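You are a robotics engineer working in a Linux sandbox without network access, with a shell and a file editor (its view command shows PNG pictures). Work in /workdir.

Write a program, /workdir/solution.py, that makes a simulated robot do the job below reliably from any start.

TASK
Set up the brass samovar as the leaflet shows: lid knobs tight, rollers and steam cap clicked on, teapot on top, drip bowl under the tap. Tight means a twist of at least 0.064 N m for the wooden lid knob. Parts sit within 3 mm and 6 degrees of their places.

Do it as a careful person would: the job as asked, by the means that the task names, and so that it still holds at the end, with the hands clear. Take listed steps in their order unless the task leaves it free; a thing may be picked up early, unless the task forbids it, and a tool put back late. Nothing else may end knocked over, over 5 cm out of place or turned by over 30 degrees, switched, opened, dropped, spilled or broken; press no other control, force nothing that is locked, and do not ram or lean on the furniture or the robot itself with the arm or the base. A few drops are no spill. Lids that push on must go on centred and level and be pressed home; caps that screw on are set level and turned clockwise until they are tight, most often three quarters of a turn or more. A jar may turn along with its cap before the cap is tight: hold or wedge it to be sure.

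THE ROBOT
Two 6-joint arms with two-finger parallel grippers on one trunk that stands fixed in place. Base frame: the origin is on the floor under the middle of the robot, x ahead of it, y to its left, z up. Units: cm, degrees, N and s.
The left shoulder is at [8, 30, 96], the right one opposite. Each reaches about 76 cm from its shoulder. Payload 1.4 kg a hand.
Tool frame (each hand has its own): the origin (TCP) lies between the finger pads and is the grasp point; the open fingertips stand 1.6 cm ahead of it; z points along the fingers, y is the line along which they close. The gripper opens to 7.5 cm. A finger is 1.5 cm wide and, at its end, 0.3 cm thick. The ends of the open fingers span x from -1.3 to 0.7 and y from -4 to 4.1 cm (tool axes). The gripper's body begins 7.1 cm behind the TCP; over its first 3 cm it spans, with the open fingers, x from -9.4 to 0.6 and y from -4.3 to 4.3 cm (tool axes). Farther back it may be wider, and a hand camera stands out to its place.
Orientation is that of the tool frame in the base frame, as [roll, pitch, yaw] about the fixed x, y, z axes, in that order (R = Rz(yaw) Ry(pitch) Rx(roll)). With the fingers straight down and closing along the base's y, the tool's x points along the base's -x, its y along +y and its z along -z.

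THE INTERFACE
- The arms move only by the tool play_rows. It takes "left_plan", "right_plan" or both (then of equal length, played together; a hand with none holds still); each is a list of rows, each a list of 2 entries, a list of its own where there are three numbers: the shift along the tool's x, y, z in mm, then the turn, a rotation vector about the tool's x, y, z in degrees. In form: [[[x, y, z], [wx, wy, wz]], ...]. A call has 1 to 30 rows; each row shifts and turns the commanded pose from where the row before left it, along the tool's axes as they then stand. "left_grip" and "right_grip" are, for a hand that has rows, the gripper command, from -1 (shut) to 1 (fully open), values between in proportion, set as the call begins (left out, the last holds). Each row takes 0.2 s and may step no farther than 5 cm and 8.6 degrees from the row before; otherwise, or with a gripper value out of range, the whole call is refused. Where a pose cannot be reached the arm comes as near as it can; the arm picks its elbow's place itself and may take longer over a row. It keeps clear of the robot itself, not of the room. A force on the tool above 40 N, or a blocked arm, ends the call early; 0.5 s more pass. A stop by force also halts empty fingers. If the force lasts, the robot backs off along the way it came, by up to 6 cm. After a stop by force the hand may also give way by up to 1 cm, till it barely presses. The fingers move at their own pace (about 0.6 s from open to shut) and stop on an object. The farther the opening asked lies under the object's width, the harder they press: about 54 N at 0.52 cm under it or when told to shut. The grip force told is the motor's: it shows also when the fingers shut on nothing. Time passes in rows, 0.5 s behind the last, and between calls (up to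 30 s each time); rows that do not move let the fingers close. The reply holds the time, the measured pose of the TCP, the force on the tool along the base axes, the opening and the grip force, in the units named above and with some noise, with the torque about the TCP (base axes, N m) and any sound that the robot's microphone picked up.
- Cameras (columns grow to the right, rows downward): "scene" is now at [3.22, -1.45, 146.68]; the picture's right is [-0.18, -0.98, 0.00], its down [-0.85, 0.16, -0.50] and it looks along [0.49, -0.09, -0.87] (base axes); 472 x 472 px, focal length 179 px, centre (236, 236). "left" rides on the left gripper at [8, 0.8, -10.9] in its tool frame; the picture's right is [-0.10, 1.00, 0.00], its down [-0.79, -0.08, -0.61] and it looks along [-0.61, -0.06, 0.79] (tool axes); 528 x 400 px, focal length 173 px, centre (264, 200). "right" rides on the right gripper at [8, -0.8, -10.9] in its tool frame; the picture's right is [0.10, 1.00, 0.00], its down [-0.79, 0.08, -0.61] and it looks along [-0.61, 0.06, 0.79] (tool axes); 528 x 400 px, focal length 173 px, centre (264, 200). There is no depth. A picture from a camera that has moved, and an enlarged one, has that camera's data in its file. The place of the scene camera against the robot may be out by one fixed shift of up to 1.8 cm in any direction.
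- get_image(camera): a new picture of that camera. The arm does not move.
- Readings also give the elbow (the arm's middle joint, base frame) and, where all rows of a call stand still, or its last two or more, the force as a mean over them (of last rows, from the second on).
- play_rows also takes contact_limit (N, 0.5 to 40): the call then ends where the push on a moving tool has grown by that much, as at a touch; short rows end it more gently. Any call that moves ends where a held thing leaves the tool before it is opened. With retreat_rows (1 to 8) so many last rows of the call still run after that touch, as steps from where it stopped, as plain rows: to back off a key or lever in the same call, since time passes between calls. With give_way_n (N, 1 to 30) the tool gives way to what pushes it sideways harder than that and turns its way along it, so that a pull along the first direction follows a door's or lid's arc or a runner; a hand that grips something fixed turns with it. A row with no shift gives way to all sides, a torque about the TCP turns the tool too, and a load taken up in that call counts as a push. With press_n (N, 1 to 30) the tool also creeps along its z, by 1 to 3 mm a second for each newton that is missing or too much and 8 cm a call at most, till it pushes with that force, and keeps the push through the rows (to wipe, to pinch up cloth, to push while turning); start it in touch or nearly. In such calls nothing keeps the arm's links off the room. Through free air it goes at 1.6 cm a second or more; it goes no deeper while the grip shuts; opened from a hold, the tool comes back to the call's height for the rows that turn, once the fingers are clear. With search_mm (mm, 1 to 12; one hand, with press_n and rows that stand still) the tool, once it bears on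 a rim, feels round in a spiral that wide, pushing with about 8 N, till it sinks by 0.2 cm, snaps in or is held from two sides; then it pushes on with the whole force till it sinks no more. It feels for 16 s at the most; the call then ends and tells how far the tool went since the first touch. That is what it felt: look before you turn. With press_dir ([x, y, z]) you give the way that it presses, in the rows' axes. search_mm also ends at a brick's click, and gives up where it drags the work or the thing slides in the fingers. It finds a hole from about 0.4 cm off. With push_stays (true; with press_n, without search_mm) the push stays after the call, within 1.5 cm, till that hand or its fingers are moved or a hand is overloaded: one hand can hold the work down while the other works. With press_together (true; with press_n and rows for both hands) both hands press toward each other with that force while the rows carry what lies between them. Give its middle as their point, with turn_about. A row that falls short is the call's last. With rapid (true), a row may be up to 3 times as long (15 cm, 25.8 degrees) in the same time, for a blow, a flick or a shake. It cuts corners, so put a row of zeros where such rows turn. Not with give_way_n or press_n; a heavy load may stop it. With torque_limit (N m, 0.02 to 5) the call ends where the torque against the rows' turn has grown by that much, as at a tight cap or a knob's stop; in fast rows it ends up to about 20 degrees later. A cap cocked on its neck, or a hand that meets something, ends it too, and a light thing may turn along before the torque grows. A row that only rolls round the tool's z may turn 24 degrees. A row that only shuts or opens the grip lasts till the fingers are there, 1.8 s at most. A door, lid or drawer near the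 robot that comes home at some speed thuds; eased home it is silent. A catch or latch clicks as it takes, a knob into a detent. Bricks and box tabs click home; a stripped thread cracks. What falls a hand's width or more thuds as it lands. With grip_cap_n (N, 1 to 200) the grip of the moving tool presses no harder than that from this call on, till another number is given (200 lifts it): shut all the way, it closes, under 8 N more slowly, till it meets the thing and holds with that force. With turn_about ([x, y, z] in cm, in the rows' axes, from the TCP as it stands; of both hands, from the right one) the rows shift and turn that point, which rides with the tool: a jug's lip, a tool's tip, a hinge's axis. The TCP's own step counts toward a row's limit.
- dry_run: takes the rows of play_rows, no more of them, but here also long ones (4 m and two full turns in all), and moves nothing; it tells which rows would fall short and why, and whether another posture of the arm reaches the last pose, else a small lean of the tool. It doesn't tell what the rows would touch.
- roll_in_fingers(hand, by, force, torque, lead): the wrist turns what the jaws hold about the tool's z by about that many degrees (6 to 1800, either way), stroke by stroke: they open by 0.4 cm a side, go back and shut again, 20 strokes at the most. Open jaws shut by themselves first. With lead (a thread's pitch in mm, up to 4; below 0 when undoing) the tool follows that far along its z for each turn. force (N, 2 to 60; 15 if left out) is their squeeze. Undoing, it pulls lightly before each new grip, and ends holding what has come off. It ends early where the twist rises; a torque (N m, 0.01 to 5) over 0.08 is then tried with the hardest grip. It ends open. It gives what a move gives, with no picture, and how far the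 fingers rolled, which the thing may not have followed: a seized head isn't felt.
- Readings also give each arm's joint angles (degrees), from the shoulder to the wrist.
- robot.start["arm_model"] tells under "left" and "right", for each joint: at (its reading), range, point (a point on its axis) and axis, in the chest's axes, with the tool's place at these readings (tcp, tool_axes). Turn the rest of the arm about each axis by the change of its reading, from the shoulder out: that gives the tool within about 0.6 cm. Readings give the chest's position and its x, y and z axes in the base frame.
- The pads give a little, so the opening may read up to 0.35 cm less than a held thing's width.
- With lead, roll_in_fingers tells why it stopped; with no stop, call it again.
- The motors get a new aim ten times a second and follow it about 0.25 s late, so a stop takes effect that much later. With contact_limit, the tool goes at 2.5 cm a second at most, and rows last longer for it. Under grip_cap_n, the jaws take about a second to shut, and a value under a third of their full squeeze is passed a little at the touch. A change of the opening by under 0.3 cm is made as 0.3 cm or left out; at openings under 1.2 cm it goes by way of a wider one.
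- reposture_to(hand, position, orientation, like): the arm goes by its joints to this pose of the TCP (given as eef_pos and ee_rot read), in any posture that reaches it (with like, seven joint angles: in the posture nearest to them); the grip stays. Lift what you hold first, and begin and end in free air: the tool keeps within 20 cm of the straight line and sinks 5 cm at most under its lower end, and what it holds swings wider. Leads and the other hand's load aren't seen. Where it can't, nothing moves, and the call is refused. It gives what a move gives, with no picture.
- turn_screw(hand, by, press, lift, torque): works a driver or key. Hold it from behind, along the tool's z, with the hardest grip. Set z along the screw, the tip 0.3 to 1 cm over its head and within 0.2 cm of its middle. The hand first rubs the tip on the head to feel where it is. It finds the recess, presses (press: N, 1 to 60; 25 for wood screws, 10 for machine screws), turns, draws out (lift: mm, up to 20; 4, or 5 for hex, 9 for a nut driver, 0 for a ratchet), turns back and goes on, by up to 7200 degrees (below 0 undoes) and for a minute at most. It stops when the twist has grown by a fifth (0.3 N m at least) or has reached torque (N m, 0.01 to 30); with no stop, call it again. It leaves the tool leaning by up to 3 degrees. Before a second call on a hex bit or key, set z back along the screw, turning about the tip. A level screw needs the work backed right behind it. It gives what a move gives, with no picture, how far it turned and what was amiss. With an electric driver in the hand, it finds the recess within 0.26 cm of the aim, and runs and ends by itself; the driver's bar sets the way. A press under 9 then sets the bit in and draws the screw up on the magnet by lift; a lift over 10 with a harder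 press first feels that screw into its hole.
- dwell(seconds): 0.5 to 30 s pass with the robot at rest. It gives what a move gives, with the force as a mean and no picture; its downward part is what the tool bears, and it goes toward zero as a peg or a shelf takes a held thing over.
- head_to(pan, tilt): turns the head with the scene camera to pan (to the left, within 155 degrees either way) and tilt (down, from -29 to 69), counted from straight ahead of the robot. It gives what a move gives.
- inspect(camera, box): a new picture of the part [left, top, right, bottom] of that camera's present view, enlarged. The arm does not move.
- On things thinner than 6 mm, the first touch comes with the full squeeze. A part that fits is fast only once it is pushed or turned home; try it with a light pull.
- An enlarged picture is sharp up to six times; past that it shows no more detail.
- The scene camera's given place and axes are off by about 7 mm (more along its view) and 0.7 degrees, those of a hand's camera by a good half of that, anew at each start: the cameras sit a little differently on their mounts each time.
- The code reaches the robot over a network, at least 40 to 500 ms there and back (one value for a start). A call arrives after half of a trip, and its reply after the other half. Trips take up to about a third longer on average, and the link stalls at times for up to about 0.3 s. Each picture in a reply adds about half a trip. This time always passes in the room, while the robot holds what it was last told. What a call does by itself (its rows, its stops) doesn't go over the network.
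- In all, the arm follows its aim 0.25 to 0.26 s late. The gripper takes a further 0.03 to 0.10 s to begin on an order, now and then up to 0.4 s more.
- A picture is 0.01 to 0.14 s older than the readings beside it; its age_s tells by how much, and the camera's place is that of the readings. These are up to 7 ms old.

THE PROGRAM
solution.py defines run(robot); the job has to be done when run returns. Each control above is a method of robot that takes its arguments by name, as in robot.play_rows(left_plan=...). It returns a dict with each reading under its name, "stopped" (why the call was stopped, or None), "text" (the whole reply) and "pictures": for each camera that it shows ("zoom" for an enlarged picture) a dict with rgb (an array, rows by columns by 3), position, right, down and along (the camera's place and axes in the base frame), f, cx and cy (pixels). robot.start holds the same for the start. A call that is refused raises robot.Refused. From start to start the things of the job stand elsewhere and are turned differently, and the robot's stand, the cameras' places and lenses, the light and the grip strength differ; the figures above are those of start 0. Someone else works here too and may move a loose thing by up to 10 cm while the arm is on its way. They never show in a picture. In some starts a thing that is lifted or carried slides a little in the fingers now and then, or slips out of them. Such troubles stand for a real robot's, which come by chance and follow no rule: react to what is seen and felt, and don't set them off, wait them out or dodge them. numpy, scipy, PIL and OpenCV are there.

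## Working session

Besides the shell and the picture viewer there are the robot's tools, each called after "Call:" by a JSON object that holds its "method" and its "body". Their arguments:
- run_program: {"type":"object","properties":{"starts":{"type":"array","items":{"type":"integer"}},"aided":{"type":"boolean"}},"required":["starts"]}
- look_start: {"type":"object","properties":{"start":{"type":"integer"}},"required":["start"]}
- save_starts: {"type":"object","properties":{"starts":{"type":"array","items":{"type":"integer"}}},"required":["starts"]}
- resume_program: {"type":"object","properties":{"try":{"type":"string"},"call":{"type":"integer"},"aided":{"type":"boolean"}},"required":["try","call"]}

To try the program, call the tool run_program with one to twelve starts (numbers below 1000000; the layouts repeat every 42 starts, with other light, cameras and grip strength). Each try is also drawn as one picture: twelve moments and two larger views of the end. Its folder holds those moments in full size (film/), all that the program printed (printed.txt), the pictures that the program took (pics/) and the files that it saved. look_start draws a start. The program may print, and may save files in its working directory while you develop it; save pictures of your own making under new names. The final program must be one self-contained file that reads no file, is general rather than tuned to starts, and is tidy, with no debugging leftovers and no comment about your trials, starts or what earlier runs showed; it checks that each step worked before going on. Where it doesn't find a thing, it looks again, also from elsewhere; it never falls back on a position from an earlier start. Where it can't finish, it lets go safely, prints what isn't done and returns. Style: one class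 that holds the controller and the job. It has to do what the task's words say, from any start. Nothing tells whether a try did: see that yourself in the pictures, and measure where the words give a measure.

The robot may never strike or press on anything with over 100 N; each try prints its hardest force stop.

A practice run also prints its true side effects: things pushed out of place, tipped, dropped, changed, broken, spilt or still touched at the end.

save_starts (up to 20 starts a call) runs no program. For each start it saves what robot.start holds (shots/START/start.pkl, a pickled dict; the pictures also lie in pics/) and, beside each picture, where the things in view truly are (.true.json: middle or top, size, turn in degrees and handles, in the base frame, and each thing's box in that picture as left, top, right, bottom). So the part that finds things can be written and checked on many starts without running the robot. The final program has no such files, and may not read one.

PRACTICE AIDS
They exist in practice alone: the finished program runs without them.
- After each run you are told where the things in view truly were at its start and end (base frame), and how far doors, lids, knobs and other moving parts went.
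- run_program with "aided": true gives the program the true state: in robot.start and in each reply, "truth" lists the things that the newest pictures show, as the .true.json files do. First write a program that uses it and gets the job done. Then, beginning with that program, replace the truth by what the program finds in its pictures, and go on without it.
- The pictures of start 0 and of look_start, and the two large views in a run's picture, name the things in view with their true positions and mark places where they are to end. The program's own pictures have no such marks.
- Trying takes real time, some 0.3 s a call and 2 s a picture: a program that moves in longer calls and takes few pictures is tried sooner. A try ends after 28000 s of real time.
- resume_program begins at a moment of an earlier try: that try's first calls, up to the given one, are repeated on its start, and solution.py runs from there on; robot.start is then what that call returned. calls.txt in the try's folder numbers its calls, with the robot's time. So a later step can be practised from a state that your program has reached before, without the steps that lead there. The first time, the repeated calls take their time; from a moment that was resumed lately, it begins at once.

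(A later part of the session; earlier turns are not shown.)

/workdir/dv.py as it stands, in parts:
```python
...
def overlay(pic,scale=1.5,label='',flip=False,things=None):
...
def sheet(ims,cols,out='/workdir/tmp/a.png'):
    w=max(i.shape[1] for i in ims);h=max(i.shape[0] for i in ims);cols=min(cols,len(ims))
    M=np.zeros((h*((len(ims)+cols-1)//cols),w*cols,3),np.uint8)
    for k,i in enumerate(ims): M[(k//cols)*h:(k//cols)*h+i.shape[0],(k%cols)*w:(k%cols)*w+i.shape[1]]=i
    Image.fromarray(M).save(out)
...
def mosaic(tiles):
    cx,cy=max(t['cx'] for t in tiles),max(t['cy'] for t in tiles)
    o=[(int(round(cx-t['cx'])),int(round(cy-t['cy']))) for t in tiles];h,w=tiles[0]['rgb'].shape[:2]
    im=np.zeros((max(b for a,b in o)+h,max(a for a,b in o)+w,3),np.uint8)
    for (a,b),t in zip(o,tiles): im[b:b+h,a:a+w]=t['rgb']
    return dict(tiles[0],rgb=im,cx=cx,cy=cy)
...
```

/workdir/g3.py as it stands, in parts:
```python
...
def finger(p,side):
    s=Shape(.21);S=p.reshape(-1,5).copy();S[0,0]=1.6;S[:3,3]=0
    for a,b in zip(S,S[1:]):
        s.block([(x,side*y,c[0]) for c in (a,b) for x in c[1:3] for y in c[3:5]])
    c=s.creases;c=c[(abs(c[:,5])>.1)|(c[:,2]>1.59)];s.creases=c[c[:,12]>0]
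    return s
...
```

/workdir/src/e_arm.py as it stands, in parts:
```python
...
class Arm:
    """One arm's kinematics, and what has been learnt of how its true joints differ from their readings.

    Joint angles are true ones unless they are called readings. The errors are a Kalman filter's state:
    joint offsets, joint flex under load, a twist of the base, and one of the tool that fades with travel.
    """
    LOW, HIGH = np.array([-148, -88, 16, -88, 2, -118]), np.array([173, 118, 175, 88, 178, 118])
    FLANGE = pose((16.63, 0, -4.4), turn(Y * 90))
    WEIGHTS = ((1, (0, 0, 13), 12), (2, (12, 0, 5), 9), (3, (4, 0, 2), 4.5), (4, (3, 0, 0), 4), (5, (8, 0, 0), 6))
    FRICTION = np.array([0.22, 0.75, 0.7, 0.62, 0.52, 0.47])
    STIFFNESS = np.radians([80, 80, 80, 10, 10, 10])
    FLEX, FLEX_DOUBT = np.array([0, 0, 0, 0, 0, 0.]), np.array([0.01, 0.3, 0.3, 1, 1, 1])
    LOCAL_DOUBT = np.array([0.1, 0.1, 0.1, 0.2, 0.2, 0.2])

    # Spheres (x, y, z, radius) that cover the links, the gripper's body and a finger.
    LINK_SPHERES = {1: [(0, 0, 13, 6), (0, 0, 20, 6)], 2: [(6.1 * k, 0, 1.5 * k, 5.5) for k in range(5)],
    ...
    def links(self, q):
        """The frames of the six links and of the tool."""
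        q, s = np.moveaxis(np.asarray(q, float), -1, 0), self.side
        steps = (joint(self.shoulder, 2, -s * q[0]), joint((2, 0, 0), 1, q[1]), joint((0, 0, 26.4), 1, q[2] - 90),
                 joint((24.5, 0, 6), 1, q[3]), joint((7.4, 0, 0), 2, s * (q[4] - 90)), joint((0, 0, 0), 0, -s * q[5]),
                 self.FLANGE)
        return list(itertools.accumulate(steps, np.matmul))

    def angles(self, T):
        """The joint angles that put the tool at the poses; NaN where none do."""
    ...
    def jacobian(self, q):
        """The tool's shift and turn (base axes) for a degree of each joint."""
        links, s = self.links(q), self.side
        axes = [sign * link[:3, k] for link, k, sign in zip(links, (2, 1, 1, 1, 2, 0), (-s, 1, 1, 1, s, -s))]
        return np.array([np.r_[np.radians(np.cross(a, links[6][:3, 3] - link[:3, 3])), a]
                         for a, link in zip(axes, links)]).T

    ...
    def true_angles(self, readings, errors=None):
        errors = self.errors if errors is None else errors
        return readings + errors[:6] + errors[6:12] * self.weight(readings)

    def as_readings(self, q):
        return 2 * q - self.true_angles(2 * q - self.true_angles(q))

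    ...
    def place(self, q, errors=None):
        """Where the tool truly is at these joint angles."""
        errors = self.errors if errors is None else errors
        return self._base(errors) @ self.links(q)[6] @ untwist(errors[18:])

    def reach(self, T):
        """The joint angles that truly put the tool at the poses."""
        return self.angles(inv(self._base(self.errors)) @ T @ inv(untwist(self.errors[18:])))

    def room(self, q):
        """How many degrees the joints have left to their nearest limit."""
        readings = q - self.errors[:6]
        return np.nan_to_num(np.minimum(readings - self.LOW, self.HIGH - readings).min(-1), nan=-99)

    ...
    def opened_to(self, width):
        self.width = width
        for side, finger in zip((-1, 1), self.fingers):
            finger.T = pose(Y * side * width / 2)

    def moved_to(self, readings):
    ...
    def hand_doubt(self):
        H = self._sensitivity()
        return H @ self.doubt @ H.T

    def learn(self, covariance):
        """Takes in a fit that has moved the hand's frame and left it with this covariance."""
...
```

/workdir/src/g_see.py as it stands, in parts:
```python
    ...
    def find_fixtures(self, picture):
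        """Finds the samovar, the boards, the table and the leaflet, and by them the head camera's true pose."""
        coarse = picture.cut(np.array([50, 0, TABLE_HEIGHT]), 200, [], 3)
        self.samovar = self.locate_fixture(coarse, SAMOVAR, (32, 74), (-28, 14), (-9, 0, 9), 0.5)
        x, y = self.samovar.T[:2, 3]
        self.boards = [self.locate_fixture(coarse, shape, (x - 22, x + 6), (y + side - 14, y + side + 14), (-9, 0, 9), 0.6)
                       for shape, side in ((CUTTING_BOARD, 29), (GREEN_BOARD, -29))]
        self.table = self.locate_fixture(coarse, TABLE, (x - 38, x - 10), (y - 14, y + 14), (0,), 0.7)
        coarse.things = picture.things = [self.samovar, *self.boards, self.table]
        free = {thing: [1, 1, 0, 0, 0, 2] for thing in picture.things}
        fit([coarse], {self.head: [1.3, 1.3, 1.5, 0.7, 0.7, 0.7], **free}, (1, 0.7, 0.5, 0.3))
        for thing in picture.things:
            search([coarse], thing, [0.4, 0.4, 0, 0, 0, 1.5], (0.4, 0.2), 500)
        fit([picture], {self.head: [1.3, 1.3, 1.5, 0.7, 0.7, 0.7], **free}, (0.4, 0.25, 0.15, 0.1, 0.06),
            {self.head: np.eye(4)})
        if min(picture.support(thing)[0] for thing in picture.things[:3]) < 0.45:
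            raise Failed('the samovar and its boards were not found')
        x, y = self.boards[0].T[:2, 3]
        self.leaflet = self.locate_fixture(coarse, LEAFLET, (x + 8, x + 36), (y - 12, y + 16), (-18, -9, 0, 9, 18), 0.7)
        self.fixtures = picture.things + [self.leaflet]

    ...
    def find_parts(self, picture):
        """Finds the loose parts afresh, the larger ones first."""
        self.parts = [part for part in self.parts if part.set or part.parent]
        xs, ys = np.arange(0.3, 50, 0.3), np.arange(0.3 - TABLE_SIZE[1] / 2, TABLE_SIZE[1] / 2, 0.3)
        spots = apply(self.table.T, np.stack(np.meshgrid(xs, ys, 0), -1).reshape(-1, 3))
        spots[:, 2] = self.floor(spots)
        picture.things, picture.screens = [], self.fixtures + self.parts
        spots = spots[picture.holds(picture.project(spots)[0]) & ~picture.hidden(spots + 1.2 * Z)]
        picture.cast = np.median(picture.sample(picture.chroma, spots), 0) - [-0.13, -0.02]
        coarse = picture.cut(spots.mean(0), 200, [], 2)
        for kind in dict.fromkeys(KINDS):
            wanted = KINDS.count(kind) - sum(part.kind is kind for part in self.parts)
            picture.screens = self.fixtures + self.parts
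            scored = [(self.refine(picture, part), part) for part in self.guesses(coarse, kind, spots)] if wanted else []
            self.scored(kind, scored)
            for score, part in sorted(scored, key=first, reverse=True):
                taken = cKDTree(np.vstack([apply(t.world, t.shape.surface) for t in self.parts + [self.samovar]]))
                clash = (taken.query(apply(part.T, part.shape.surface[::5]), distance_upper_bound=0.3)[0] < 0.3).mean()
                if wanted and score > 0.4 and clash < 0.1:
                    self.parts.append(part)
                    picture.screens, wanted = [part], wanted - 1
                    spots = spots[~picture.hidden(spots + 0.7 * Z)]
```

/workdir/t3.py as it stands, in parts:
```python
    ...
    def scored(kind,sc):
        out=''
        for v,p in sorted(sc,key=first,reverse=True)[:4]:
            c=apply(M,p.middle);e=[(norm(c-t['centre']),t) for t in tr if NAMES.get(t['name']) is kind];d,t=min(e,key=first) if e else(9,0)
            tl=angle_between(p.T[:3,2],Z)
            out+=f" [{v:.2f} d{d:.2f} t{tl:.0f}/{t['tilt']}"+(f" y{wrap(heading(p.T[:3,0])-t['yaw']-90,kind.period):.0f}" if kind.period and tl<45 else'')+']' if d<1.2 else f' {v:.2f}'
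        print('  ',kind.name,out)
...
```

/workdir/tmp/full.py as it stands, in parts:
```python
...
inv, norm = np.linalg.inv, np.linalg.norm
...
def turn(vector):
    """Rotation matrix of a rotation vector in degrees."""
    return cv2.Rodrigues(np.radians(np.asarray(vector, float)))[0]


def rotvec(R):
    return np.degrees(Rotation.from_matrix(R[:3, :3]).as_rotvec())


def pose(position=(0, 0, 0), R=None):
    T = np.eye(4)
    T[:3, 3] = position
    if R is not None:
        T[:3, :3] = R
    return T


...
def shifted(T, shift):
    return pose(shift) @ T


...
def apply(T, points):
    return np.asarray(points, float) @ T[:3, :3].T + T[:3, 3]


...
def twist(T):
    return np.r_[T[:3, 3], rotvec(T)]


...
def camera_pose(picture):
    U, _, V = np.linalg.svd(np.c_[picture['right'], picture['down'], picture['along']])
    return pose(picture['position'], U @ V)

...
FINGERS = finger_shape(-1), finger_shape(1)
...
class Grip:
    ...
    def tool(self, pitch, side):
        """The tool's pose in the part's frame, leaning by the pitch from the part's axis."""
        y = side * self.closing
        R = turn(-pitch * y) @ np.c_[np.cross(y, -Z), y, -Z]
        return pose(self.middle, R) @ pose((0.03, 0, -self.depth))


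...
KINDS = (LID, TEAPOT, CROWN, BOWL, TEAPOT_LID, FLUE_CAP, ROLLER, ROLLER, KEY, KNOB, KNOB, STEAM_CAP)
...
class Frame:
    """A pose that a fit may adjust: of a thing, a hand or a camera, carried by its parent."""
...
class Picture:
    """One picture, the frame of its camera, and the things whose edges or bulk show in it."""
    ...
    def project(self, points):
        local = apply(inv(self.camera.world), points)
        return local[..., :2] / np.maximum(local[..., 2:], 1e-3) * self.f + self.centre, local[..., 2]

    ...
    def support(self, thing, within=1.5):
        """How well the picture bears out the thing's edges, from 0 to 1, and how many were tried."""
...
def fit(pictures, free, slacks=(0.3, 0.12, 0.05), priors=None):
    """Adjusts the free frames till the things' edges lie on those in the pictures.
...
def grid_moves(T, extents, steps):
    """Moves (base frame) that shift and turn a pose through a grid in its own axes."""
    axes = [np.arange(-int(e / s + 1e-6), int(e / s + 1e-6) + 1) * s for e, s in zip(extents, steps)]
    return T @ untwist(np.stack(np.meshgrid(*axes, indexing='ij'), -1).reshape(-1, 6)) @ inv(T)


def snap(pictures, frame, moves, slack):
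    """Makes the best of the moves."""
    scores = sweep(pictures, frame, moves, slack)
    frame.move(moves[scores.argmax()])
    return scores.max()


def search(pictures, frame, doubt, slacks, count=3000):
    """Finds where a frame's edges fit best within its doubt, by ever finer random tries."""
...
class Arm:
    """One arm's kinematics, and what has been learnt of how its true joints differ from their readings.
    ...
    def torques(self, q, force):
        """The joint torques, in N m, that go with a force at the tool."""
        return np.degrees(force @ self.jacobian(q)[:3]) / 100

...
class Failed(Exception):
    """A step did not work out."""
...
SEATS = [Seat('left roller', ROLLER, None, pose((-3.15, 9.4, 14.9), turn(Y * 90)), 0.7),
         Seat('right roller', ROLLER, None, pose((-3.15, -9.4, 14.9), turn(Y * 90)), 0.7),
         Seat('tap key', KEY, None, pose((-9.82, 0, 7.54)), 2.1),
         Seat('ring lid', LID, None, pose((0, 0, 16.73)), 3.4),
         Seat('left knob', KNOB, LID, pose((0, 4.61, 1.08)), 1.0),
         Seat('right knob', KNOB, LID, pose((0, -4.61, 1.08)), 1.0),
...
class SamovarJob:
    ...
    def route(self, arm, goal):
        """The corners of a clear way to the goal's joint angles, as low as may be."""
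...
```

View /workdir/tmp/a.png

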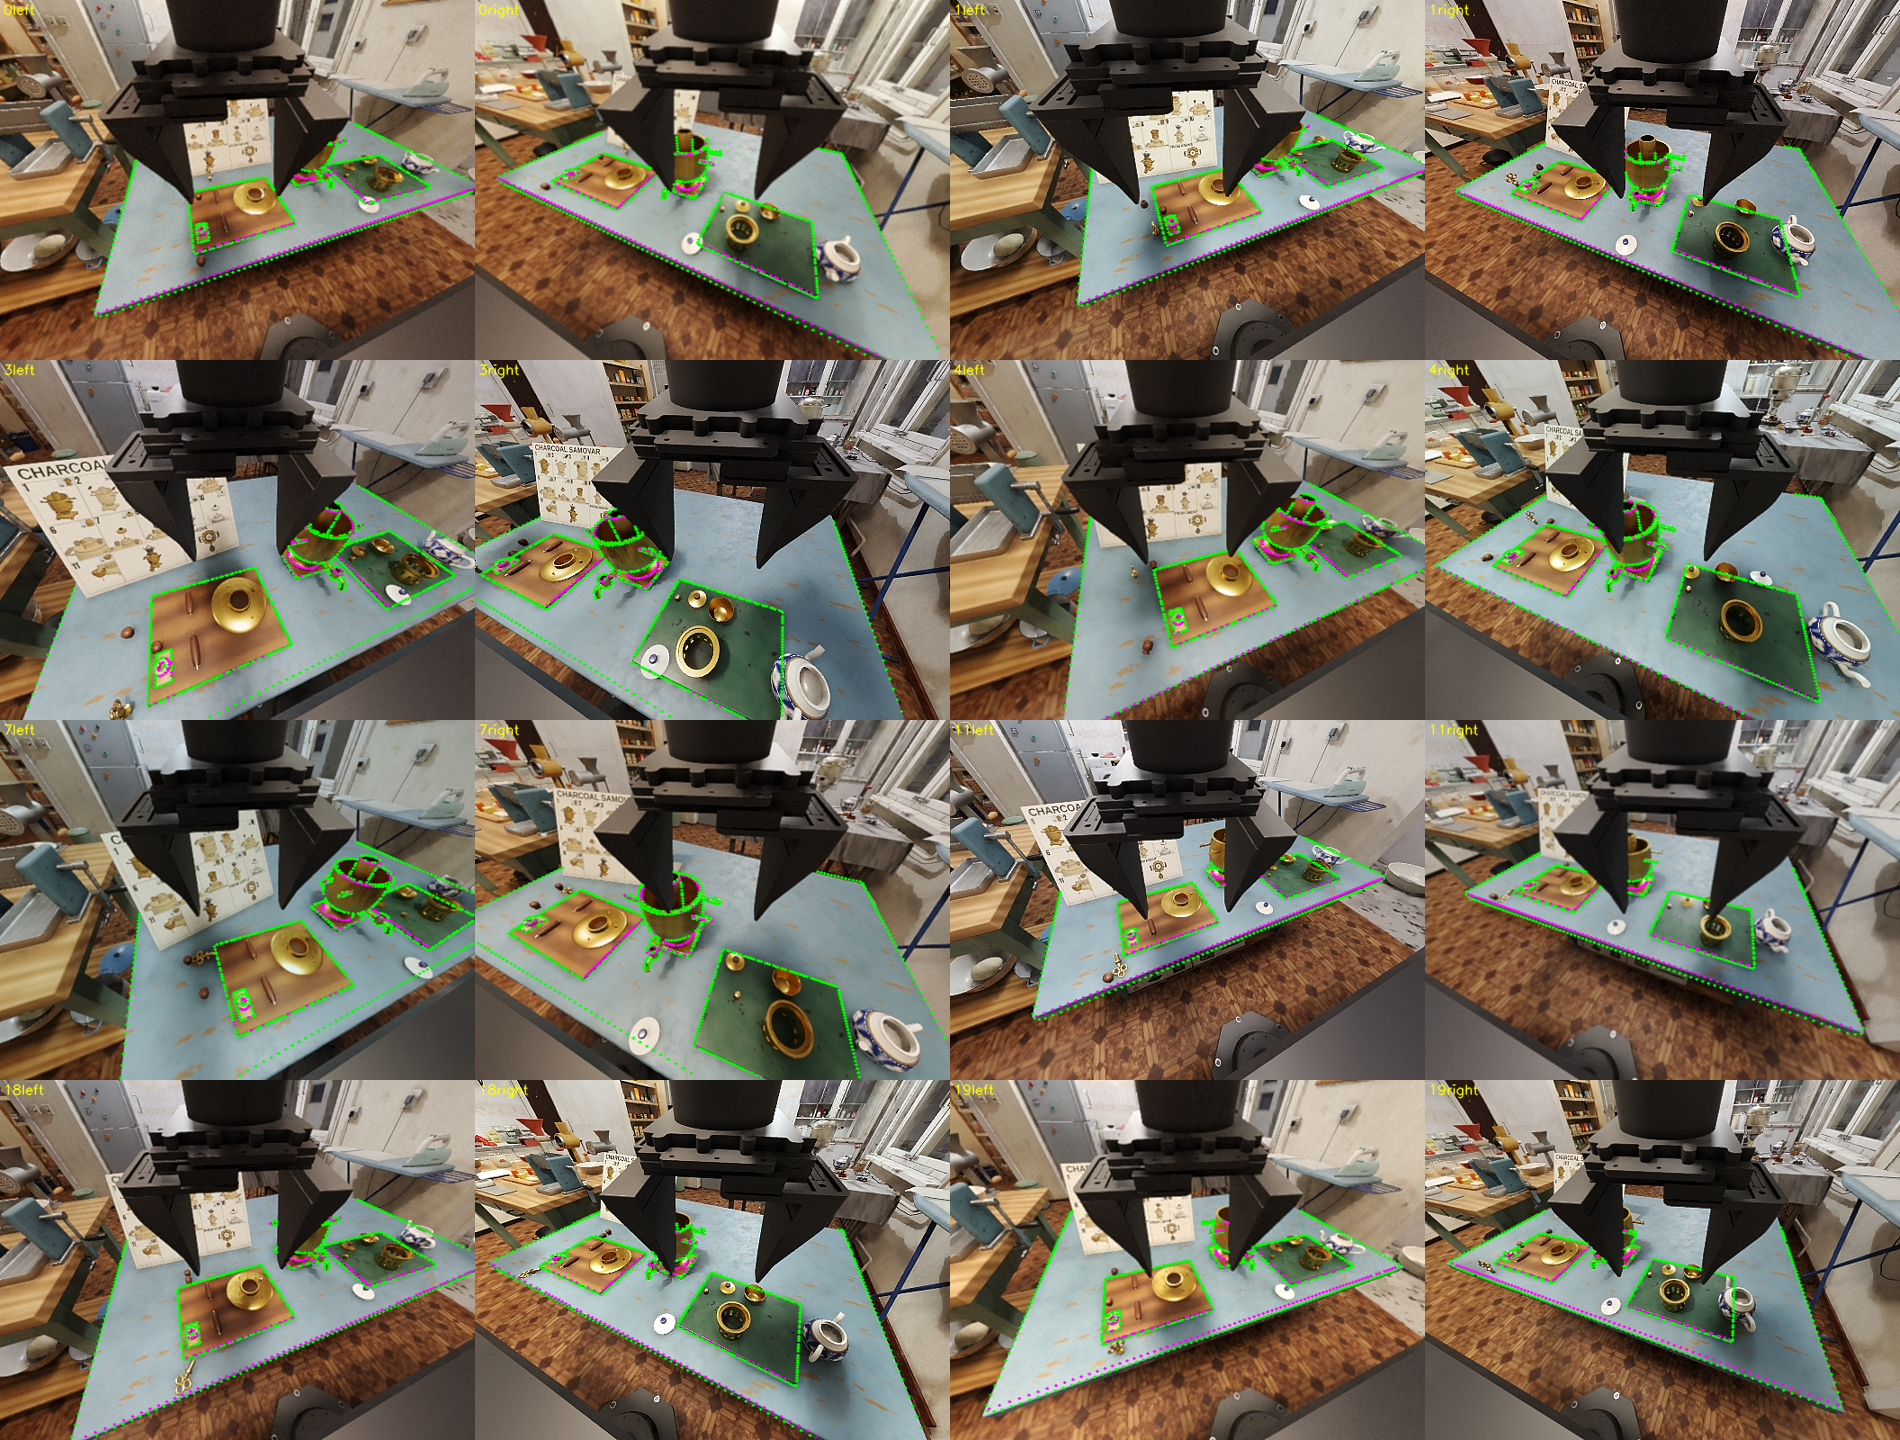

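```bash
cd /workdir; cat > src/h_move.py <<'E'

    # ------------------------------------------------------------ moving

    def take(self, reply):
        """Takes in the readings of a reply."""
        self.reply = reply
        for arm in self.arms:
            R = Rotation.from_euler('xyz', reply[f'{arm.name}_ee_rot'], degrees=True).as_matrix()
            fine = arm.angles(pose(reply[f'{arm.name}_eef_pos'], R))
            rough = np.delete(reply[f'{arm.name}_joint angles'], 2)
            arm.moved_to(fine if abs(fine - rough).max() < 1 else rough)
            arm.opened_to(reply[f'{arm.name}_grip_width'])

    def resync(self, arm):
        """Commands the arm to stay where it is, so that its command is known again."""
        arm.command = np.clip(arm.readings + arm.bias, arm.LOW + 0.5, arm.HIGH - 0.5)
        T = arm.links(arm.command)[6]
        self.take(self.robot.reposture_to(
            hand=arm.name, position=T[:3, 3].tolist(), like=np.insert(arm.command, 2, 0).tolist(),
            orientation=Rotation.from_matrix(T[:3, :3]).as_euler('xyz', degrees=True).tolist()))

    def play(self, arm, commands, opening=None, **options):
        """Sends the joint commands as rows of the tool."""
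        commands = np.clip(commands, arm.LOW + 0.5, arm.HIGH - 0.5)
        rows = []
        for a, b in zip([arm.command, *commands], commands):
            step = twist(inv(arm.links(a)[6]) @ arm.links(b)[6])
            tools = arm.links(np.linspace(a, b, 2 + int(max(norm(step[:3]) / 4.5, norm(step[3:]) / 7.8))))[6]
            rows += [[(10 * T[:3, 3]).tolist(), rotvec(T).tolist()] for T in inv(tools[:-1]) @ tools[1:]]
        if opening is not None:
            options[f'{arm.name}_grip'] = opening / 3.75 - 1
        for k in range(0, len(rows), 30):
            self.take(self.robot.play_rows(**{f'{arm.name}_plan': rows[k:k + 30]}, **options))
            if self.reply['stopped']:
                reason = self.reply['stopped']
                self.resync(arm)
                raise Failed(f'the {arm.name} arm was stopped: {reason}')
        arm.command = commands[-1]

    def follow(self, arm, corners, pace=3.0, opening=None, free=True):
        """Moves through the corners, easing in and out and leading each joint by its friction.

        In free air, what each moving joint still lags at the end goes into its bias.
        """
        commands, at = [], arm.readings
        for corner in corners:
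            to = at + (arm.as_readings(corner) - at) * (abs(corner - arm.true_angles(at)) > 0.02)
            arm.way = np.sign(to - at)
            step = twist(inv(arm.links(at)[6]) @ arm.links(to)[6])
            size = max(norm(step[:3]) / pace, max(norm(step[3:]), abs(to - at).max()) / (2.2 * pace))
            share = np.linspace(0, 1, 3 + int(1.4 * size))[:, None]
            commands += list(at + (to - at) * share ** 2 * (3 - 2 * share) + arm.bias + arm.way * arm.FRICTION)
            at = to
        self.play(arm, commands + commands[-1:], opening)
        if free:
            arm.bias += abs(arm.way) * np.clip(at - arm.readings, -1, 1)

    def travel(self, arm, tool, opening=None, pace=3.0):
        """Takes the tool to a pose by a clear way."""
        goal = arm.reach(tool)
        if arm.room(goal) < 0.5:
            raise Failed(f'out of the {arm.name} arm\'s reach')
        self.follow(arm, self.route(arm, goal), pace, opening)

    def park(self, arm):
        """Takes the arm to its side, out of the way and out of the head's view."""
        if abs(arm.q - arm.PARKED).max() > 5:
            self.follow(arm, self.route(arm, arm.PARKED), 4)

    def grip(self, arm, opening, force=200):
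        self.play(arm, [arm.command] * (2 if opening else 7), opening, grip_cap_n=force)

    def correction(self, arm, tool, tip, joints, rise=0.3):
        """The joint angles that, by these joints alone, bring the tip (tool axes) nearest to its place."""
        q, weights = arm.q.copy(), 1 / np.array([0.02, 0.02, rise, 1.2, 1.2, 1.2])
        for _ in range(3):
            T, J = arm.place(q), arm.jacobian(q)
            J[:3] += np.radians(np.cross(J[3:].T, T[:3, :3] @ tip)).T
            error = np.r_[apply(tool, tip) - apply(T, tip), rotvec(tool @ inv(T))]
            A = np.vstack([J[:, joints] * weights[:, None], np.eye(len(joints)) / 4])
            q[joints] += np.linalg.lstsq(A, np.r_[error * weights, (arm.q - q)[joints] / 4], rcond=None)[0]
        return q

    def settle(self, arm, tool, tip=Z, within=0.04, rise=0.2):
        """Brings the tip to its place. The shoulder and elbow break loose in jumps, so the wrist does the last."""
        for _ in range(2):
            error = twist(inv(tool @ pose(tip)) @ arm.hand.T @ pose(tip))
            if abs(tool[2, :3] @ error[:3]) > rise or norm(error[:3]) > 0.5 or norm(error[3:]) > 1.5:
                self.follow(arm, [arm.reach(tool)], 1)
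        for _ in range(3):
            if norm((apply(tool, tip) - apply(arm.hand.T, tip))[:2]) > within:
                self.follow(arm, [self.correction(arm, tool, tip, [0, 3, 4])], 1)
E
cat > src/j_look.py <<'E'

    # ------------------------------------------------------------ looking with the hands

    def picture(self, arm, focus=None, radius=0.0):
        """A new picture from a hand's camera, or the head's if there is no arm; enlarged if there is a focus."""
        name, camera = (arm.name, arm.camera) if arm else ('scene', self.head)
        if focus is None:
            data = self.robot.get_image(camera=name)['pictures'][name]
        else:
            lens = Picture(self.robot.start['pictures'][name], camera)
            pixel, depth = lens.project(focus)
            half = np.clip(radius * lens.f / depth / lens.size[1], 1 / 12, 1 / 2) * lens.size
            pixel = np.clip(pixel, half, lens.size - half)
            data = self.robot.inspect(camera=name, box=[int(v) for v in np.r_[pixel - half, pixel + half]])['pictures']['zoom']
        screens = [self.leaflet] + [frame for each in self.arms for frame in (each.hand, *each.fingers)]
        screens += [limb for each in self.arms if each is not arm for limb in each.limbs]
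        return Picture(data, camera, self.fixtures[:4] + self.parts, screens)

    def calibrate(self, arm):
        """Finds the hand's camera against its own fingers, and then the hand against the table."""
        pictures = []
        for opening, position, lean in ((3.0, (28, 28, 106), 8), (7.5, (30, 16, 102), 22)):
            R = turn(Z * -15 * arm.side) @ turn(Y * (180 - lean))
            self.travel(arm, pose(np.multiply(position, [1, arm.side, 1]), R), opening, 4)
            pictures.append(self.picture(arm, apply(arm.hand.T, -Z), 4.5))
            pictures[-1].things = [Frame(finger.T, finger.shape, arm.hand) for finger in arm.fingers]
            pictures[-1].screens = []
        given, doubt = arm.camera.T, [0.45, 0.45, 0.45, 0.4, 0.4, 0.4]
        search(pictures, arm.camera, doubt, (0.3, 0.15, 0.08), 1500)
        fit(pictures, {arm.camera: doubt}, (0.1, 0.06, 0.04), {arm.camera: given})
        if np.mean([picture.support(finger)[0] for picture in pictures for finger in picture.things]) < 0.45:
            raise Failed(f'the {arm.name} camera does not show its fingers')
        self.register(arm, (1.2, 0.7, 0.4, 0.2))

    def register(self, arm, slacks=(0.4, 0.2)):
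        """Learns where the hand truly is from its whole picture, and returns that."""
        picture = self.picture(arm)
        picture.screens += self.parts + [self.table]
        picture.things = self.fixtures[:3]
        doubt = arm.hand_doubt()
        search([picture], arm.hand, doubt, slacks, 1000 * len(slacks))
        picture.things = self.fixtures[:4]
        if len(slacks) > 2:
            snap([picture], self.table, grid_moves(self.table.T, (14, 0, 0, 0, 0, 0), (0.2, 1, 1, 1, 1, 1)), 0.3)
        fitted = fit([picture], {arm.hand: doubt, self.table: [0.2, 0.1, 0, 0, 0, 0.1]}, (0.3, 0.15, 0.08),
                     {arm.hand: arm.expected})
        arm.learn(fitted[arm.hand])
        return picture
E
python3 - <<'E'
s=open('/workdir/src/e_arm.py').read()
s=s.replace("    FLANGE = ","    PARKED = np.array([-66, -8, 92, 78, 90, 0.])\n    FLANGE = ")
open('/workdir/src/e_arm.py','w').write(s)
s=open('/workdir/src/g_see.py').read()
s=s.replace("            self.scored(kind, scored)\n","")
open('/workdir/src/g_see.py','w').write(s)
E
cat > src/k_job.py <<'E'

    # ------------------------------------------------------------ the job

    def begin(self):
        """Parks the arms, finds what is on the table and learns the errors of arms and cameras."""
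        self.take(self.robot.start)
        for arm in self.arms:
            arm.camera.T = inv(arm.links(arm.readings)[6]) @ camera_pose(self.robot.start['pictures'][arm.name])
            self.resync(arm)
            self.follow(arm, [arm.PARKED], 4, 7.5)
        self.take(self.robot.head_to(pan=0, tilt=56))
        picture = self.mosaic()
        self.find_fixtures(picture)
        for arm in self.arms:
            self.calibrate(arm)
            self.park(arm)
        self.find_parts(picture)
E
cat > dev.py <<'E'
"""dev harness: logs calls, pictures and checkpoints; loaded by solution.py while developing"""
import sys;sys.path.insert(0,'/workdir')
from dv import *
import dv,traceback,io
class Spy:
    def __init__(s,robot,n=0): s.r=robot;s.n=n;s.start=robot.start;s.Refused=robot.Refused;s.truth=None
    def __getattr__(s,k):
        f=getattr(s.r,k)
        def g(**kw):
            s.n+=1;r=f(**kw);s.last=r
            if 'truth' in r: s.truth=r['truth']
            return r
        return g
class Pk(pickle.Pickler):
    def persistent_id(s,o):
        for k in ('SAMOVAR','CUTTING_BOARD','GREEN_BOARD','TABLE','LEAFLET','PALM','FOREARM','WRIST'):
            if o is getattr(dv,k):return k
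        if isinstance(o,Kind):return f'KINDS[{KINDS.index(o)}]'
        if isinstance(o,Seat):return f'SEATS[{SEATS.index(o)}]'
        if isinstance(o,Grip):return [f'KINDS[{i}].grips[{k.grips.index(o)}]' for i,k in enumerate(KINDS) if o in k.grips][0]
        if isinstance(o,Shape):return ([f'KINDS[{i}].shape' for i,k in enumerate(KINDS) if k.shape is o]+[f'FINGERS[{i}]' for i in(0,1) if FINGERS[i] is o])[0]
class Un(pickle.Unpickler):
    def persistent_load(s,k): return eval(k,vars(dv))
def dump(o,f): Pk(open(f,'wb')).dump(o)
def load(f): return Un(open(f,'rb')).load()
class DevJob(SamovarJob):
    def __init__(s,robot):
        super().__init__(Spy(robot));s.log=[]
    def play(s,arm,commands,opening=None,**o):
        r0=arm.readings.copy()
        try: super().play(arm,commands,opening,**o)
        finally:
            r=s.reply;h=arm.name
            s.log.append(dict(n=s.robot.n,h=h,r0=r0,r=arm.readings.copy(),c=arm.command.copy(),way=arm.way.copy(),bias=arm.bias.copy(),held=arm.held and arm.held.kind.name,F=r[h+'_contact_force'],M=r[h+'_torque'],t=r['time_s'],w=arm.width))
    def state(s): return {k:v for k,v in s.__dict__.items() if k not in('robot','log','scene','reply')}
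    def checkpoint(s,tag):
        s.take(s.robot.dwell(seconds=0.5));dump((s.state(),s.robot.start),f'ck_{s.robot.n:04d}.pk');print(f'CK {s.robot.n} {tag} t={s.reply["time_s"]:.0f} cpu={time.process_time():.0f}')
    def restore(s,d,n):
        st,start=load(f'/workdir/runs/{d}/ck_{n:04d}.pk');s.__dict__.update(st);s.take(s.robot.start);s.robot.start=start;s.robot.n=n
    def show(s,pics,tag):
        ims=[overlay(p,min(1.2,640/p.size[0]),f'{s.robot.n} {tag}',p.camera is not s.head) for p in pics]
        sheet(ims,3,f'v{s.robot.n:04d}_{tag}.jpg')
    def done(s): pickle.dump(s.log,open('log.pk','wb'))
E
cat > solution.py <<'E'
import sys;sys.path.insert(0,'/workdir')
from dev import *
def run(robot):
    J=DevJob(robot)
    try:
        J.begin();J.checkpoint('begin');print([(p.kind.name,p.middle) for p in J.parts])
        for arm,y in zip(J.arms,(0,-4)):
            for tilt in (0,40):
                tip=np.array([.47 if tilt else 0,0,1.6]);R=turn(Z*-30*arm.side)@turn(Y*(180-tilt))
                T=pose((38,y,74),R)@pose(-tip)
                J.travel(arm,shifted(T,3*Z),2.0);p=J.register(arm);J.settle(arm,shifted(T,1*Z),tip);p=J.register(arm);J.show([p],'touch')
                print(arm.name,tilt,'bias',arm.bias,'at',apply(arm.hand.T,tip))
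                for h in np.r_[np.arange(.8,-1.1,-.2),-2,-3,-4,-6]:
                    q=arm.reach(shifted(T,h*Z));J.follow(arm,[q],1,free=False);r=J.reply
                    print(f'{h:5.1f}',apply(arm.hand.T,tip),'c-r',arm.command-arm.readings,'F',r[arm.name+'_contact_force'],r[arm.name+'_torque'])
                    if h==-4 or norm(r[arm.name+'_contact_force'])>22:break
                q0=arm.q;arm.hand.T=arm.expected;p=J.register(arm);print('  loaded look',apply(arm.hand.T,tip))
                J.follow(arm,[arm.reach(shifted(T,3*Z))],1)
            J.park(arm)
    except Exception: traceback.print_exc(file=sys.stdout)
    J.done()
E
python3 -c "import dv"
```

```text
(no output)
```

Call:
{"method": "run_program", "body": {"starts": [0]}}

```text
start 0: the program ran to its end; ended at 237 s after 124 calls; force stops 0; side effects: none; picture: runs/009_start0/film.png
truly, at the start (base frame, cm): brass charcoal samovar middle [53.0, -8.0, 84.3], turned -90.0 degrees; brass ring lid middle [50.0, 13.3, 76.2], turned 20.0 degrees; brass tap key middle [62.8, 25.3, 77.0], turned -145.0 degrees; flue cap middle [53.9, -28.4, 76.2], turned 178.0 degrees; brass crown middle [42.7, -30.0, 78.0], turned 178.0 degrees; little blue teapot middle [46.1, -52.2, 77.5], turned -25.0 degrees; little teapot lid middle [37.2, -19.4, 75.9], turned -63.0 degrees; brass drip bowl middle [53.6, -36.2, 76.5], turned 178.0 degrees; wooden lid knob middle [54.7, 30.2, 76.2], turned 116.0 degrees; wooden handle roller middle [43.7, 24.7, 75.8], turned 90.0 degrees; wooden lid knob middle [35.8, 32.0, 75.2], turned -167.0 degrees; wooden handle roller middle [53.5, 24.7, 75.8], turned 90.0 degrees; small steam cap middle [50.0, -23.1, 75.7], turned 178.0 degrees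; striped cutting board middle [48.5, 19.5, 75.3], turned 0.0 degrees; dark green enamel board middle [47.9, -34.8, 74.5], turned 178.0 degrees
truly, at the end (base frame, cm): brass charcoal samovar middle [53.0, -8.0, 84.3], turned -90.0 degrees; brass ring lid middle [50.0, 13.3, 76.2], turned 20.0 degrees; brass tap key middle [62.8, 25.3, 77.0], turned -145.0 degrees; flue cap middle [53.9, -28.4, 76.2], turned 178.0 degrees; brass crown middle [42.7, -30.0, 78.0], turned 178.0 degrees; little blue teapot middle [46.1, -52.2, 77.5], turned -25.0 degrees; little teapot lid middle [37.2, -19.4, 75.9], turned -63.0 degrees; brass drip bowl middle [53.6, -36.2, 76.5], turned 178.0 degrees; wooden handle roller middle [43.7, 24.7, 75.8], turned 90.0 degrees; wooden handle roller middle [53.5, 24.7, 75.8], turned 90.0 degrees; small steam cap middle [50.0, -23.1, 75.7], turned 178.0 degrees
.2 [39.84 -4.31 74.15] c-r [-0.09  1.39 -0.09  0.77  0.35  0.28] F [-1.4, -1.3, 2.5] [0.04, 0.01, 0.03]
  0.0 [39.95 -4.32 74.13] c-r [-0.34  1.42 -0.51 -0.86 -0.49  0.16] F [-2.6, -1.6, 2.8] [0.01, -0.03, 0.0]
 -0.2 [39.85 -4.21 74.12] c-r [-0.09  1.66  0.28 -1.08 -0.39 -0.36] F [0.6, 0.5, 4.3] [-0.02, 0.04, -0.02]
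 -0.4 [40.   -4.37 74.12] c-r [-0.31  1.8   0.5  -1.47  0.45  0.4 ] F [-2.5, -1.3, 5.2] [0.07, 0.04, 0.01]
 -0.6 [39.86 -4.21 74.09] c-r [-0.05  1.94  0.67 -1.84 -0.38  0.41] F [-0.9, -1.6, 5.8] [0.02, -0.03, 0.01]
 -0.8 [39.99 -4.34 74.09] c-r [-0.34  2.19  0.66 -2.02  0.45  0.27] F [-0.8, 0.0, 7.5] [0.07, 0.03, 0.02]
 -1.0 [39.85 -4.16 74.07] c-r [-0.14  2.31  0.87 -2.43 -0.48  0.23] F [-0.3, -0.9, 8.7] [0.02, 0.08, 0.01]
 -2.0 [39.99 -4.36 74.04] c-r [-0.36  3.41  1.09 -3.78  0.37 -0.5 ] F [-1.5, 0.5, 11.9] [0.04, 0.11, 0.01]
 -3.0 [39.86 -4.2  74.02] c-r [-0.1   4.64  1.1  -4.99 -0.47  0.36] F [1.4, 0.4, 15.0] [0.02, 0.14, 0.04]
 -4.0 [39.98 -4.35 74.01] c-r [-0.37  5.84  1.19 -6.31  0.37  0.34] F [-3.1, -1.7, 18.2] [0.13, 0.1, 0.06]
  loaded look [39.98 -4.3  74.15]
right 40 bias [-0.26  0.06 -0.38  0.43 -0.23  0.13] at [39.23 -3.81 75.86]
  0.8 [39.07 -4.   75.45] c-r [-0.34  0.77 -0.66  0.43 -0.68  0.29] F [-2.6, -2.2, 1.0] [0.01, -0.04, 0.01]
  0.6 [39.03 -4.17 75.16] c-r [-0.18  0.79  0.19 -0.08  0.3  -0.41] F [0.6, 0.0, 1.2] [-0.05, 0.08, 0.02]
  0.4 [39.22 -3.82 75.09] c-r [ 0.02  0.58 -0.44 -0.43  0.32 -0.43] F [-1.4, -1.0, 1.3] [-0.03, 0.01, 0.02]
  0.2 [38.98 -4.11 74.71] c-r [-0.    0.66  0.57 -0.66  0.12 -0.37] F [0.7, 0.4, 0.9] [-0.02, 0.04, 0.03]
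  0.0 [38.84 -4.03 74.6 ] c-r [-0.15  0.92  0.3  -0.53 -0.76 -0.38] F [1.1, -0.4, 0.5] [-0.03, 0.0, -0.04]
 -0.2 [39.26 -3.78 74.68] c-r [-0.35  0.89 -0.38 -0.66 -0.46 -0.2 ] F [1.7, -0.1, -0.6] [0.01, 0.09, -0.01]
 -0.4 [39.01 -4.09 74.3 ] c-r [-0.18  1.03  0.31 -0.41  0.43  0.22] F [0.2, 0.4, 1.1] [-0.03, 0.03, 0.02]
 -0.6 [39.06 -3.88 74.15] c-r [-0.06  0.9  -0.59 -0.81  0.28 -0.67] F [-0.6, -1.8, 1.0] [-0.01, 0.05, 0.01]
 -0.8 [39.11 -4.02 74.09] c-r [-0.27  1.24  0.66 -0.97 -0.53 -0.26] F [-1.8, -1.0, 4.5] [-0.02, 0.02, -0.02]
 -1.0 [39.03 -3.92 74.09] c-r [-0.04  1.64  0.27 -0.59  0.34  0.5 ] F [-2.3, -1.1, 5.7] [-0.03, 0.08, 0.07]
 -2.0 [39.08 -3.9  74.06] c-r [-0.21  3.53 -1.08 -2.5  -0.05 -0.19] F [-9.7, -8.3, 15.3] [0.15, 0.09, 0.13]
 -3.0 [39.13 -3.93 74.01] c-r [-0.44  5.48 -1.01 -4.67 -0.82  0.66] F [-16.8, -13.2, 27.8] [0.2, 0.15, 0.19]
  loaded look [39.13 -3.88 74.15]
```

```bash
cd /workdir; head -52 runs/009_start0/printed.txt | cut -c1-900; python3 - <<'E'
from dv import *
L=pickle.load(open('runs/009_start0/log.pk','rb'))
A={h:Arm(h) for h in('left','right')}
X_,Y_=[],[]
for l in L:
    a=A[l['h']];J=a.jacobian(l['r']);tau=a.torques(l['r'],np.array(l['F']))+np.array(l['M'])@J[3:]
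    X_.append(l['c']-l['r']);Y_.append(tau)
X_,Y_=np.array(X_),np.array(Y_)
for j in range(6):
    p=np.polyfit(np.radians(X_[:,j]),Y_[:,j],1);print(j,p,np.std(Y_[:,j]-np.polyval(p,np.radians(X_[:,j]))),np.std(X_[:,j]))
E
```

```text
CK 29 begin t=60 cpu=19
[('ring lid', array([50.76, 10.96, 76.15])), ('teapot', array([ 46.38, -54.98,  76.82])), ('crown', array([ 43.01, -32.2 ,  77.97])), ('drip bowl', array([ 53.83, -38.53,  76.47])), ('teapot lid', array([ 37.76, -21.65,  75.63])), ('flue cap', array([ 54.3 , -30.81,  76.19])), ('handle roller', array([44.32, 22.09, 75.88])), ('tap key', array([63.6 , 22.81, 77.02])), ('lid knob', array([55.45, 27.75, 76.24])), ('lid knob', array([36.62, 29.71, 75.24])), ('steam cap', array([ 50.37, -25.39,  75.76]))]
left 0 bias [ 0.15 -0.31  0.54  0.73  0.12 -0.25] at [37.7   0.06 74.66]
  0.8 [37.31  0.48 74.84] c-r [-0.29 -1.04 -0.58  0.65 -0.65 -0.55] F [0.9, -1.3, -0.9] [-0.02, -0.05, 0.05]
  0.6 [37.34  0.39 74.68] c-r [-0.22  0.49 -0.53 -0.53 -0.37  0.26] F [-1.8, 1.7, 0.2] [0.04, 0.0, 0.0]
  0.4 [37.51  0.37 74.65] c-r [-0.15  0.8  -0.61 -0.38  0.51  0.22] F [-3.2, 0.8, 0.1] [-0.02, 0.03, -0.02]
  0.2 [37.72  0.11 74.57] c-r [-0.16  0.88 -0.34 -0.08 -0.34  0.22] F [-1.1, 0.5, 0.2] [0.03, 0.0, 0.03]
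  0.0 [37.9   0.15 74.51] c-r [-0.11  0.96 -0.1  -0.23  0.47 -0.27] F [-0.9, -0.4, 0.5] [0.01, 0.06, 0.02]
 -0.2 [37.45  0.43 74.09] c-r [-0.1   0.91  0.64 -0.42 -0.41  0.28] F [0.5, -0.1, 4.1] [0.01, -0.03, -0.03]
 -0.4 [37.47  0.41 74.09] c-r [-0.1   0.98 -0.39 -0.95 -0.39  0.28] F [-3.3, 3.2, 3.6] [-0.01, -0.06, -0.04]
 -0.6 [37.51  0.44 74.08] c-r [-0.08  1.04 -0.05 -1.48  0.47  0.1 ] F [-2.4, 1.2, 3.4] [-0.01, -0.05, 0.0]
 -0.8 [37.46  0.44 74.05] c-r [-0.09  1.34  1.19 -1.59 -0.38 -0.45] F [-0.3, 0.8, 5.4] [0.06, -0.1, 0.03]
 -1.0 [37.5   0.48 74.04] c-r [-0.03  1.64  1.1  -1.72  0.55  0.25] F [0.7, -1.0, 6.7] [0.08, -0.1, 0.0]
 -2.0 [37.3   0.27 74.  ] c-r [ 0.06  2.81  1.23 -3.01 -0.39  0.2 ] F [-0.7, -0.1, 10.6] [0.01, -0.14, 0.03]
 -3.0 [37.5   0.47 73.94] c-r [-0.09  4.01  1.28 -4.19  0.43 -0.66] F [-1.2, 0.5, 14.0] [0.1, -0.15, 0.05]
 -4.0 [37.44  0.41 73.9 ] c-r [-0.05  4.99  1.72 -5.86 -0.26  0.22] F [-3.1, 2.7, 17.6] [0.15, -0.19, 0.0]
  loaded look [37.54  0.44 74.16]
left 40 bias [ 0.12 -0.19  0.    0.08  0.47 -0.03] at [37.51 -0.23 75.25]
  0.8 [37.07  0.25 74.65] c-r [-0.11  0.62  0.08  0.   -0.5   0.31] F [0.8, -0.6, 1.3] [0.05, -0.02, 0.01]
  0.6 [37.28  0.1  74.65] c-r [-0.04  0.68 -0.62  0.51 -0.39 -0.27] F [-1.4, 1.4, 0.8] [-0.02, -0.05, 0.02]
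  0.4 [36.99  0.05 74.29] c-r [ 0.13  0.56  0.48 -0.51 -0.33  0.43] F [-0.5, 0.5, 1.2] [0.05, -0.04, 0.0]
  0.2 [37.4  -0.04 74.33] c-r [-0.05  0.62 -0.37 -0.69 -0.34 -0.24] F [-1.1, 0.4, 1.3] [0.02, -0.01, -0.03]
  0.0 [37.16 -0.14 74.22] c-r [ 0.09  0.97  0.41 -0.12 -0.36  0.44] F [0.4, 0.9, 4.8] [0.07, 0.08, -0.01]
 -0.2 [37.26 -0.05 74.22] c-r [-0.22  1.35 -0.89 -0.62 -0.5   0.38] F [-3.8, 4.0, 6.2] [0.02, -0.03, 0.01]
 -0.4 [37.25 -0.05 74.21] c-r [-0.26  1.74 -0.89 -1.03 -0.53 -0.36] F [-4.9, 3.9, 7.8] [0.07, -0.02, 0.05]
 -0.6 [37.27 -0.05 74.19] c-r [-0.22  2.1  -0.75 -1.62 -0.51  0.44] F [-5.6, 5.3, 11.0] [0.09, 0.03, 0.06]
 -0.8 [37.33  0.03 74.16] c-r [-0.06  2.47 -0.79 -1.92 -0.38 -0.22] F [-6.5, 3.8, 11.0] [0.12, 0.04, 0.13]
 -1.0 [37.24 -0.1  74.15] c-r [ 0.16  2.83 -0.62 -2.57 -0.44  0.61] F [-7.9, 6.1, 14.7] [0.2, -0.01, 0.1]
 -2.0 [37.28  0.03 74.07] c-r [-0.4   4.86 -0.59 -2.12 -1.08  0.56] F [-11.3, 7.9, 23.8] [0.32, 0.03, 0.14]
  loaded look [37.19 -0.06 74.22]
right 0 bias [-0.17  0.31 -0.81  0.11  0.04 -0.23] at [39.51 -4.21 74.67]
  0.8 [39.87 -4.34 74.62] c-r [-0.28 -0.39  0.12 -0.53  0.86 -0.5 ] F [0.3, 0.3, 0.0] [0.01, 0.03, -0.04]
  0.6 [39.92 -4.17 74.38] c-r [-0.12  0.99  0.29 -0.34  0.43  0.15] F [-0.5, -0.7, 0.9] [-0.02, 0.02, 0.02]
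  0.4 [39.97 -4.33 74.13] c-r [-0.32  1.11 -0.06 -0.08 -0.41 -0.35] F [0.8, 1.4, 3.1] [-0.01, 0.04, 0.0]
  0.2 [39.84 -4.31 74.15] c-r [-0.09  1.39 -0.09  0.77  0.35  0.28] F [-1.4, -1.3, 2.5] [0.04, 0.01, 0.03]
  0.0 [39.95 -4.32 74.13] c-r [-0.34  1.42 -0.51 -0.86 -0.49  0.16] F [-2.6, -1.6, 2.8] [0.01, -0.03, 0.0]
 -0.2 [39.85 -4.21 74.12] c-r [-0.09  1.66  0.28 -1.08 -0.39 -0.36] F [0.6, 0.5, 4.3] [-0.02, 0.04, -0.02]
 -0.4 [40.   -4.37 74.12] c-r [-0.31  1.8   0.5  -1.47  0.45  0.4 ] F [-2.5, -1.3, 5.2] [0.07, 0.04, 0.01]
 -0.6 [39.86 -4.21 74.09] c-r [-0.05  1.94  0.67 -1.84 -0.38  0.41] F [-0.9, -1.6, 5.8] [0.02, -0.03, 0.01]
 -0.8 [39.99 -4.34 74.09] c-r [-0.34  2.19  0.66 -2.02  0.45  0.27] F [-0.8, 0.0, 7.5] [0.07, 0.03, 0.02]
 -1.0 [39.85 -4.16 74.07] c-r [-0.14  2.31  0.87 -2.43 -0.48  0.23] F [-0.3, -0.9, 8.7] [0.02, 0.08, 0.01]
 -2.0 [39.99 -4.36 74.04] c-r [-0.36  3.41  1.09 -3.78  0.37 -0.5 ] F [-1.5, 0.5, 11.9] [0.04, 0.11, 0.01]
 -3.0 [39.86 -4.2  74.02] c-r [-0.1   4.64  1.1  -4.99 -0.47  0.36] F [1.4, 0.4, 15.0] [0.02, 0.14, 0.04]
 -4.0 [39.98 -4.35 74.01] c-r [-0.37  5.84  1.19 -6.31  0.37  0.34] F [-3.1, -1.7, 18.2] [0.13, 0.1, 0.06]
  loaded look [39.98 -4.3  74.15]
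right 40 bias [-0.26  0.06 -0.38  0.43 -0.23  0.13] at [39.23 -3.81 75.86]
  0.8 [39.07 -4.   75.45] c-r [-0.34  0.77 -0.66  0.43 -0.68  0.29] F [-2.6, -2.2, 1.0] [0.01, -0.04, 0.01]
  0.6 [39.03 -4.17 75.16] c-r [-0.18  0.79  0.19 -0.08  0.3  -0.41] F [0.6, 0.0, 1.2] [-0.05, 0.08, 0.02]
  0.4 [39.22 -3.82 75.09] c-r [ 0.02  0.58 -0.44 -0.43  0.32 -0.43] F [-1.4, -1.0, 1.3] [-0.03, 0.01, 0.02]
  0.2 [38.98 -4.11 74.71] c-r [-0.    0.66  0.57 -0.66  0.12 -0.37] F [0.7, 0.4, 0.9] [-0.02, 0.04, 0.03]
  0.0 [38.84 -4.03 74.6 ] c-r [-0.15  0.92  0.3  -0.53 -0.76 -0.38] F [1.1, -0.4, 0.5] [-0.03, 0.0, -0.04]
 -0.2 [39.26 -3.78 74.68] c-r [-0.35  0.89 -0.38 -0.66 -0.46 -0.2 ] F [1.7, -0.1, -0.6] [0.01, 0.09, -0.01]
0 [-26.61  -0.01] 0.24976571173369888 0.19405368274496435
1 [-64.76   0.04] 0.7438000778161789 1.4954175545775965
2 [-57.36  -0.22] 0.5220852808856244 0.6697686922226911
3 [-11.9    0.04] 0.3689245161166916 1.4485738620056896
4 [-5.04  0.  ] 0.13473636247498413 0.47701973296794714
5 [-4.57 -0.01] 0.04144031492643426 0.3428475345570852
```

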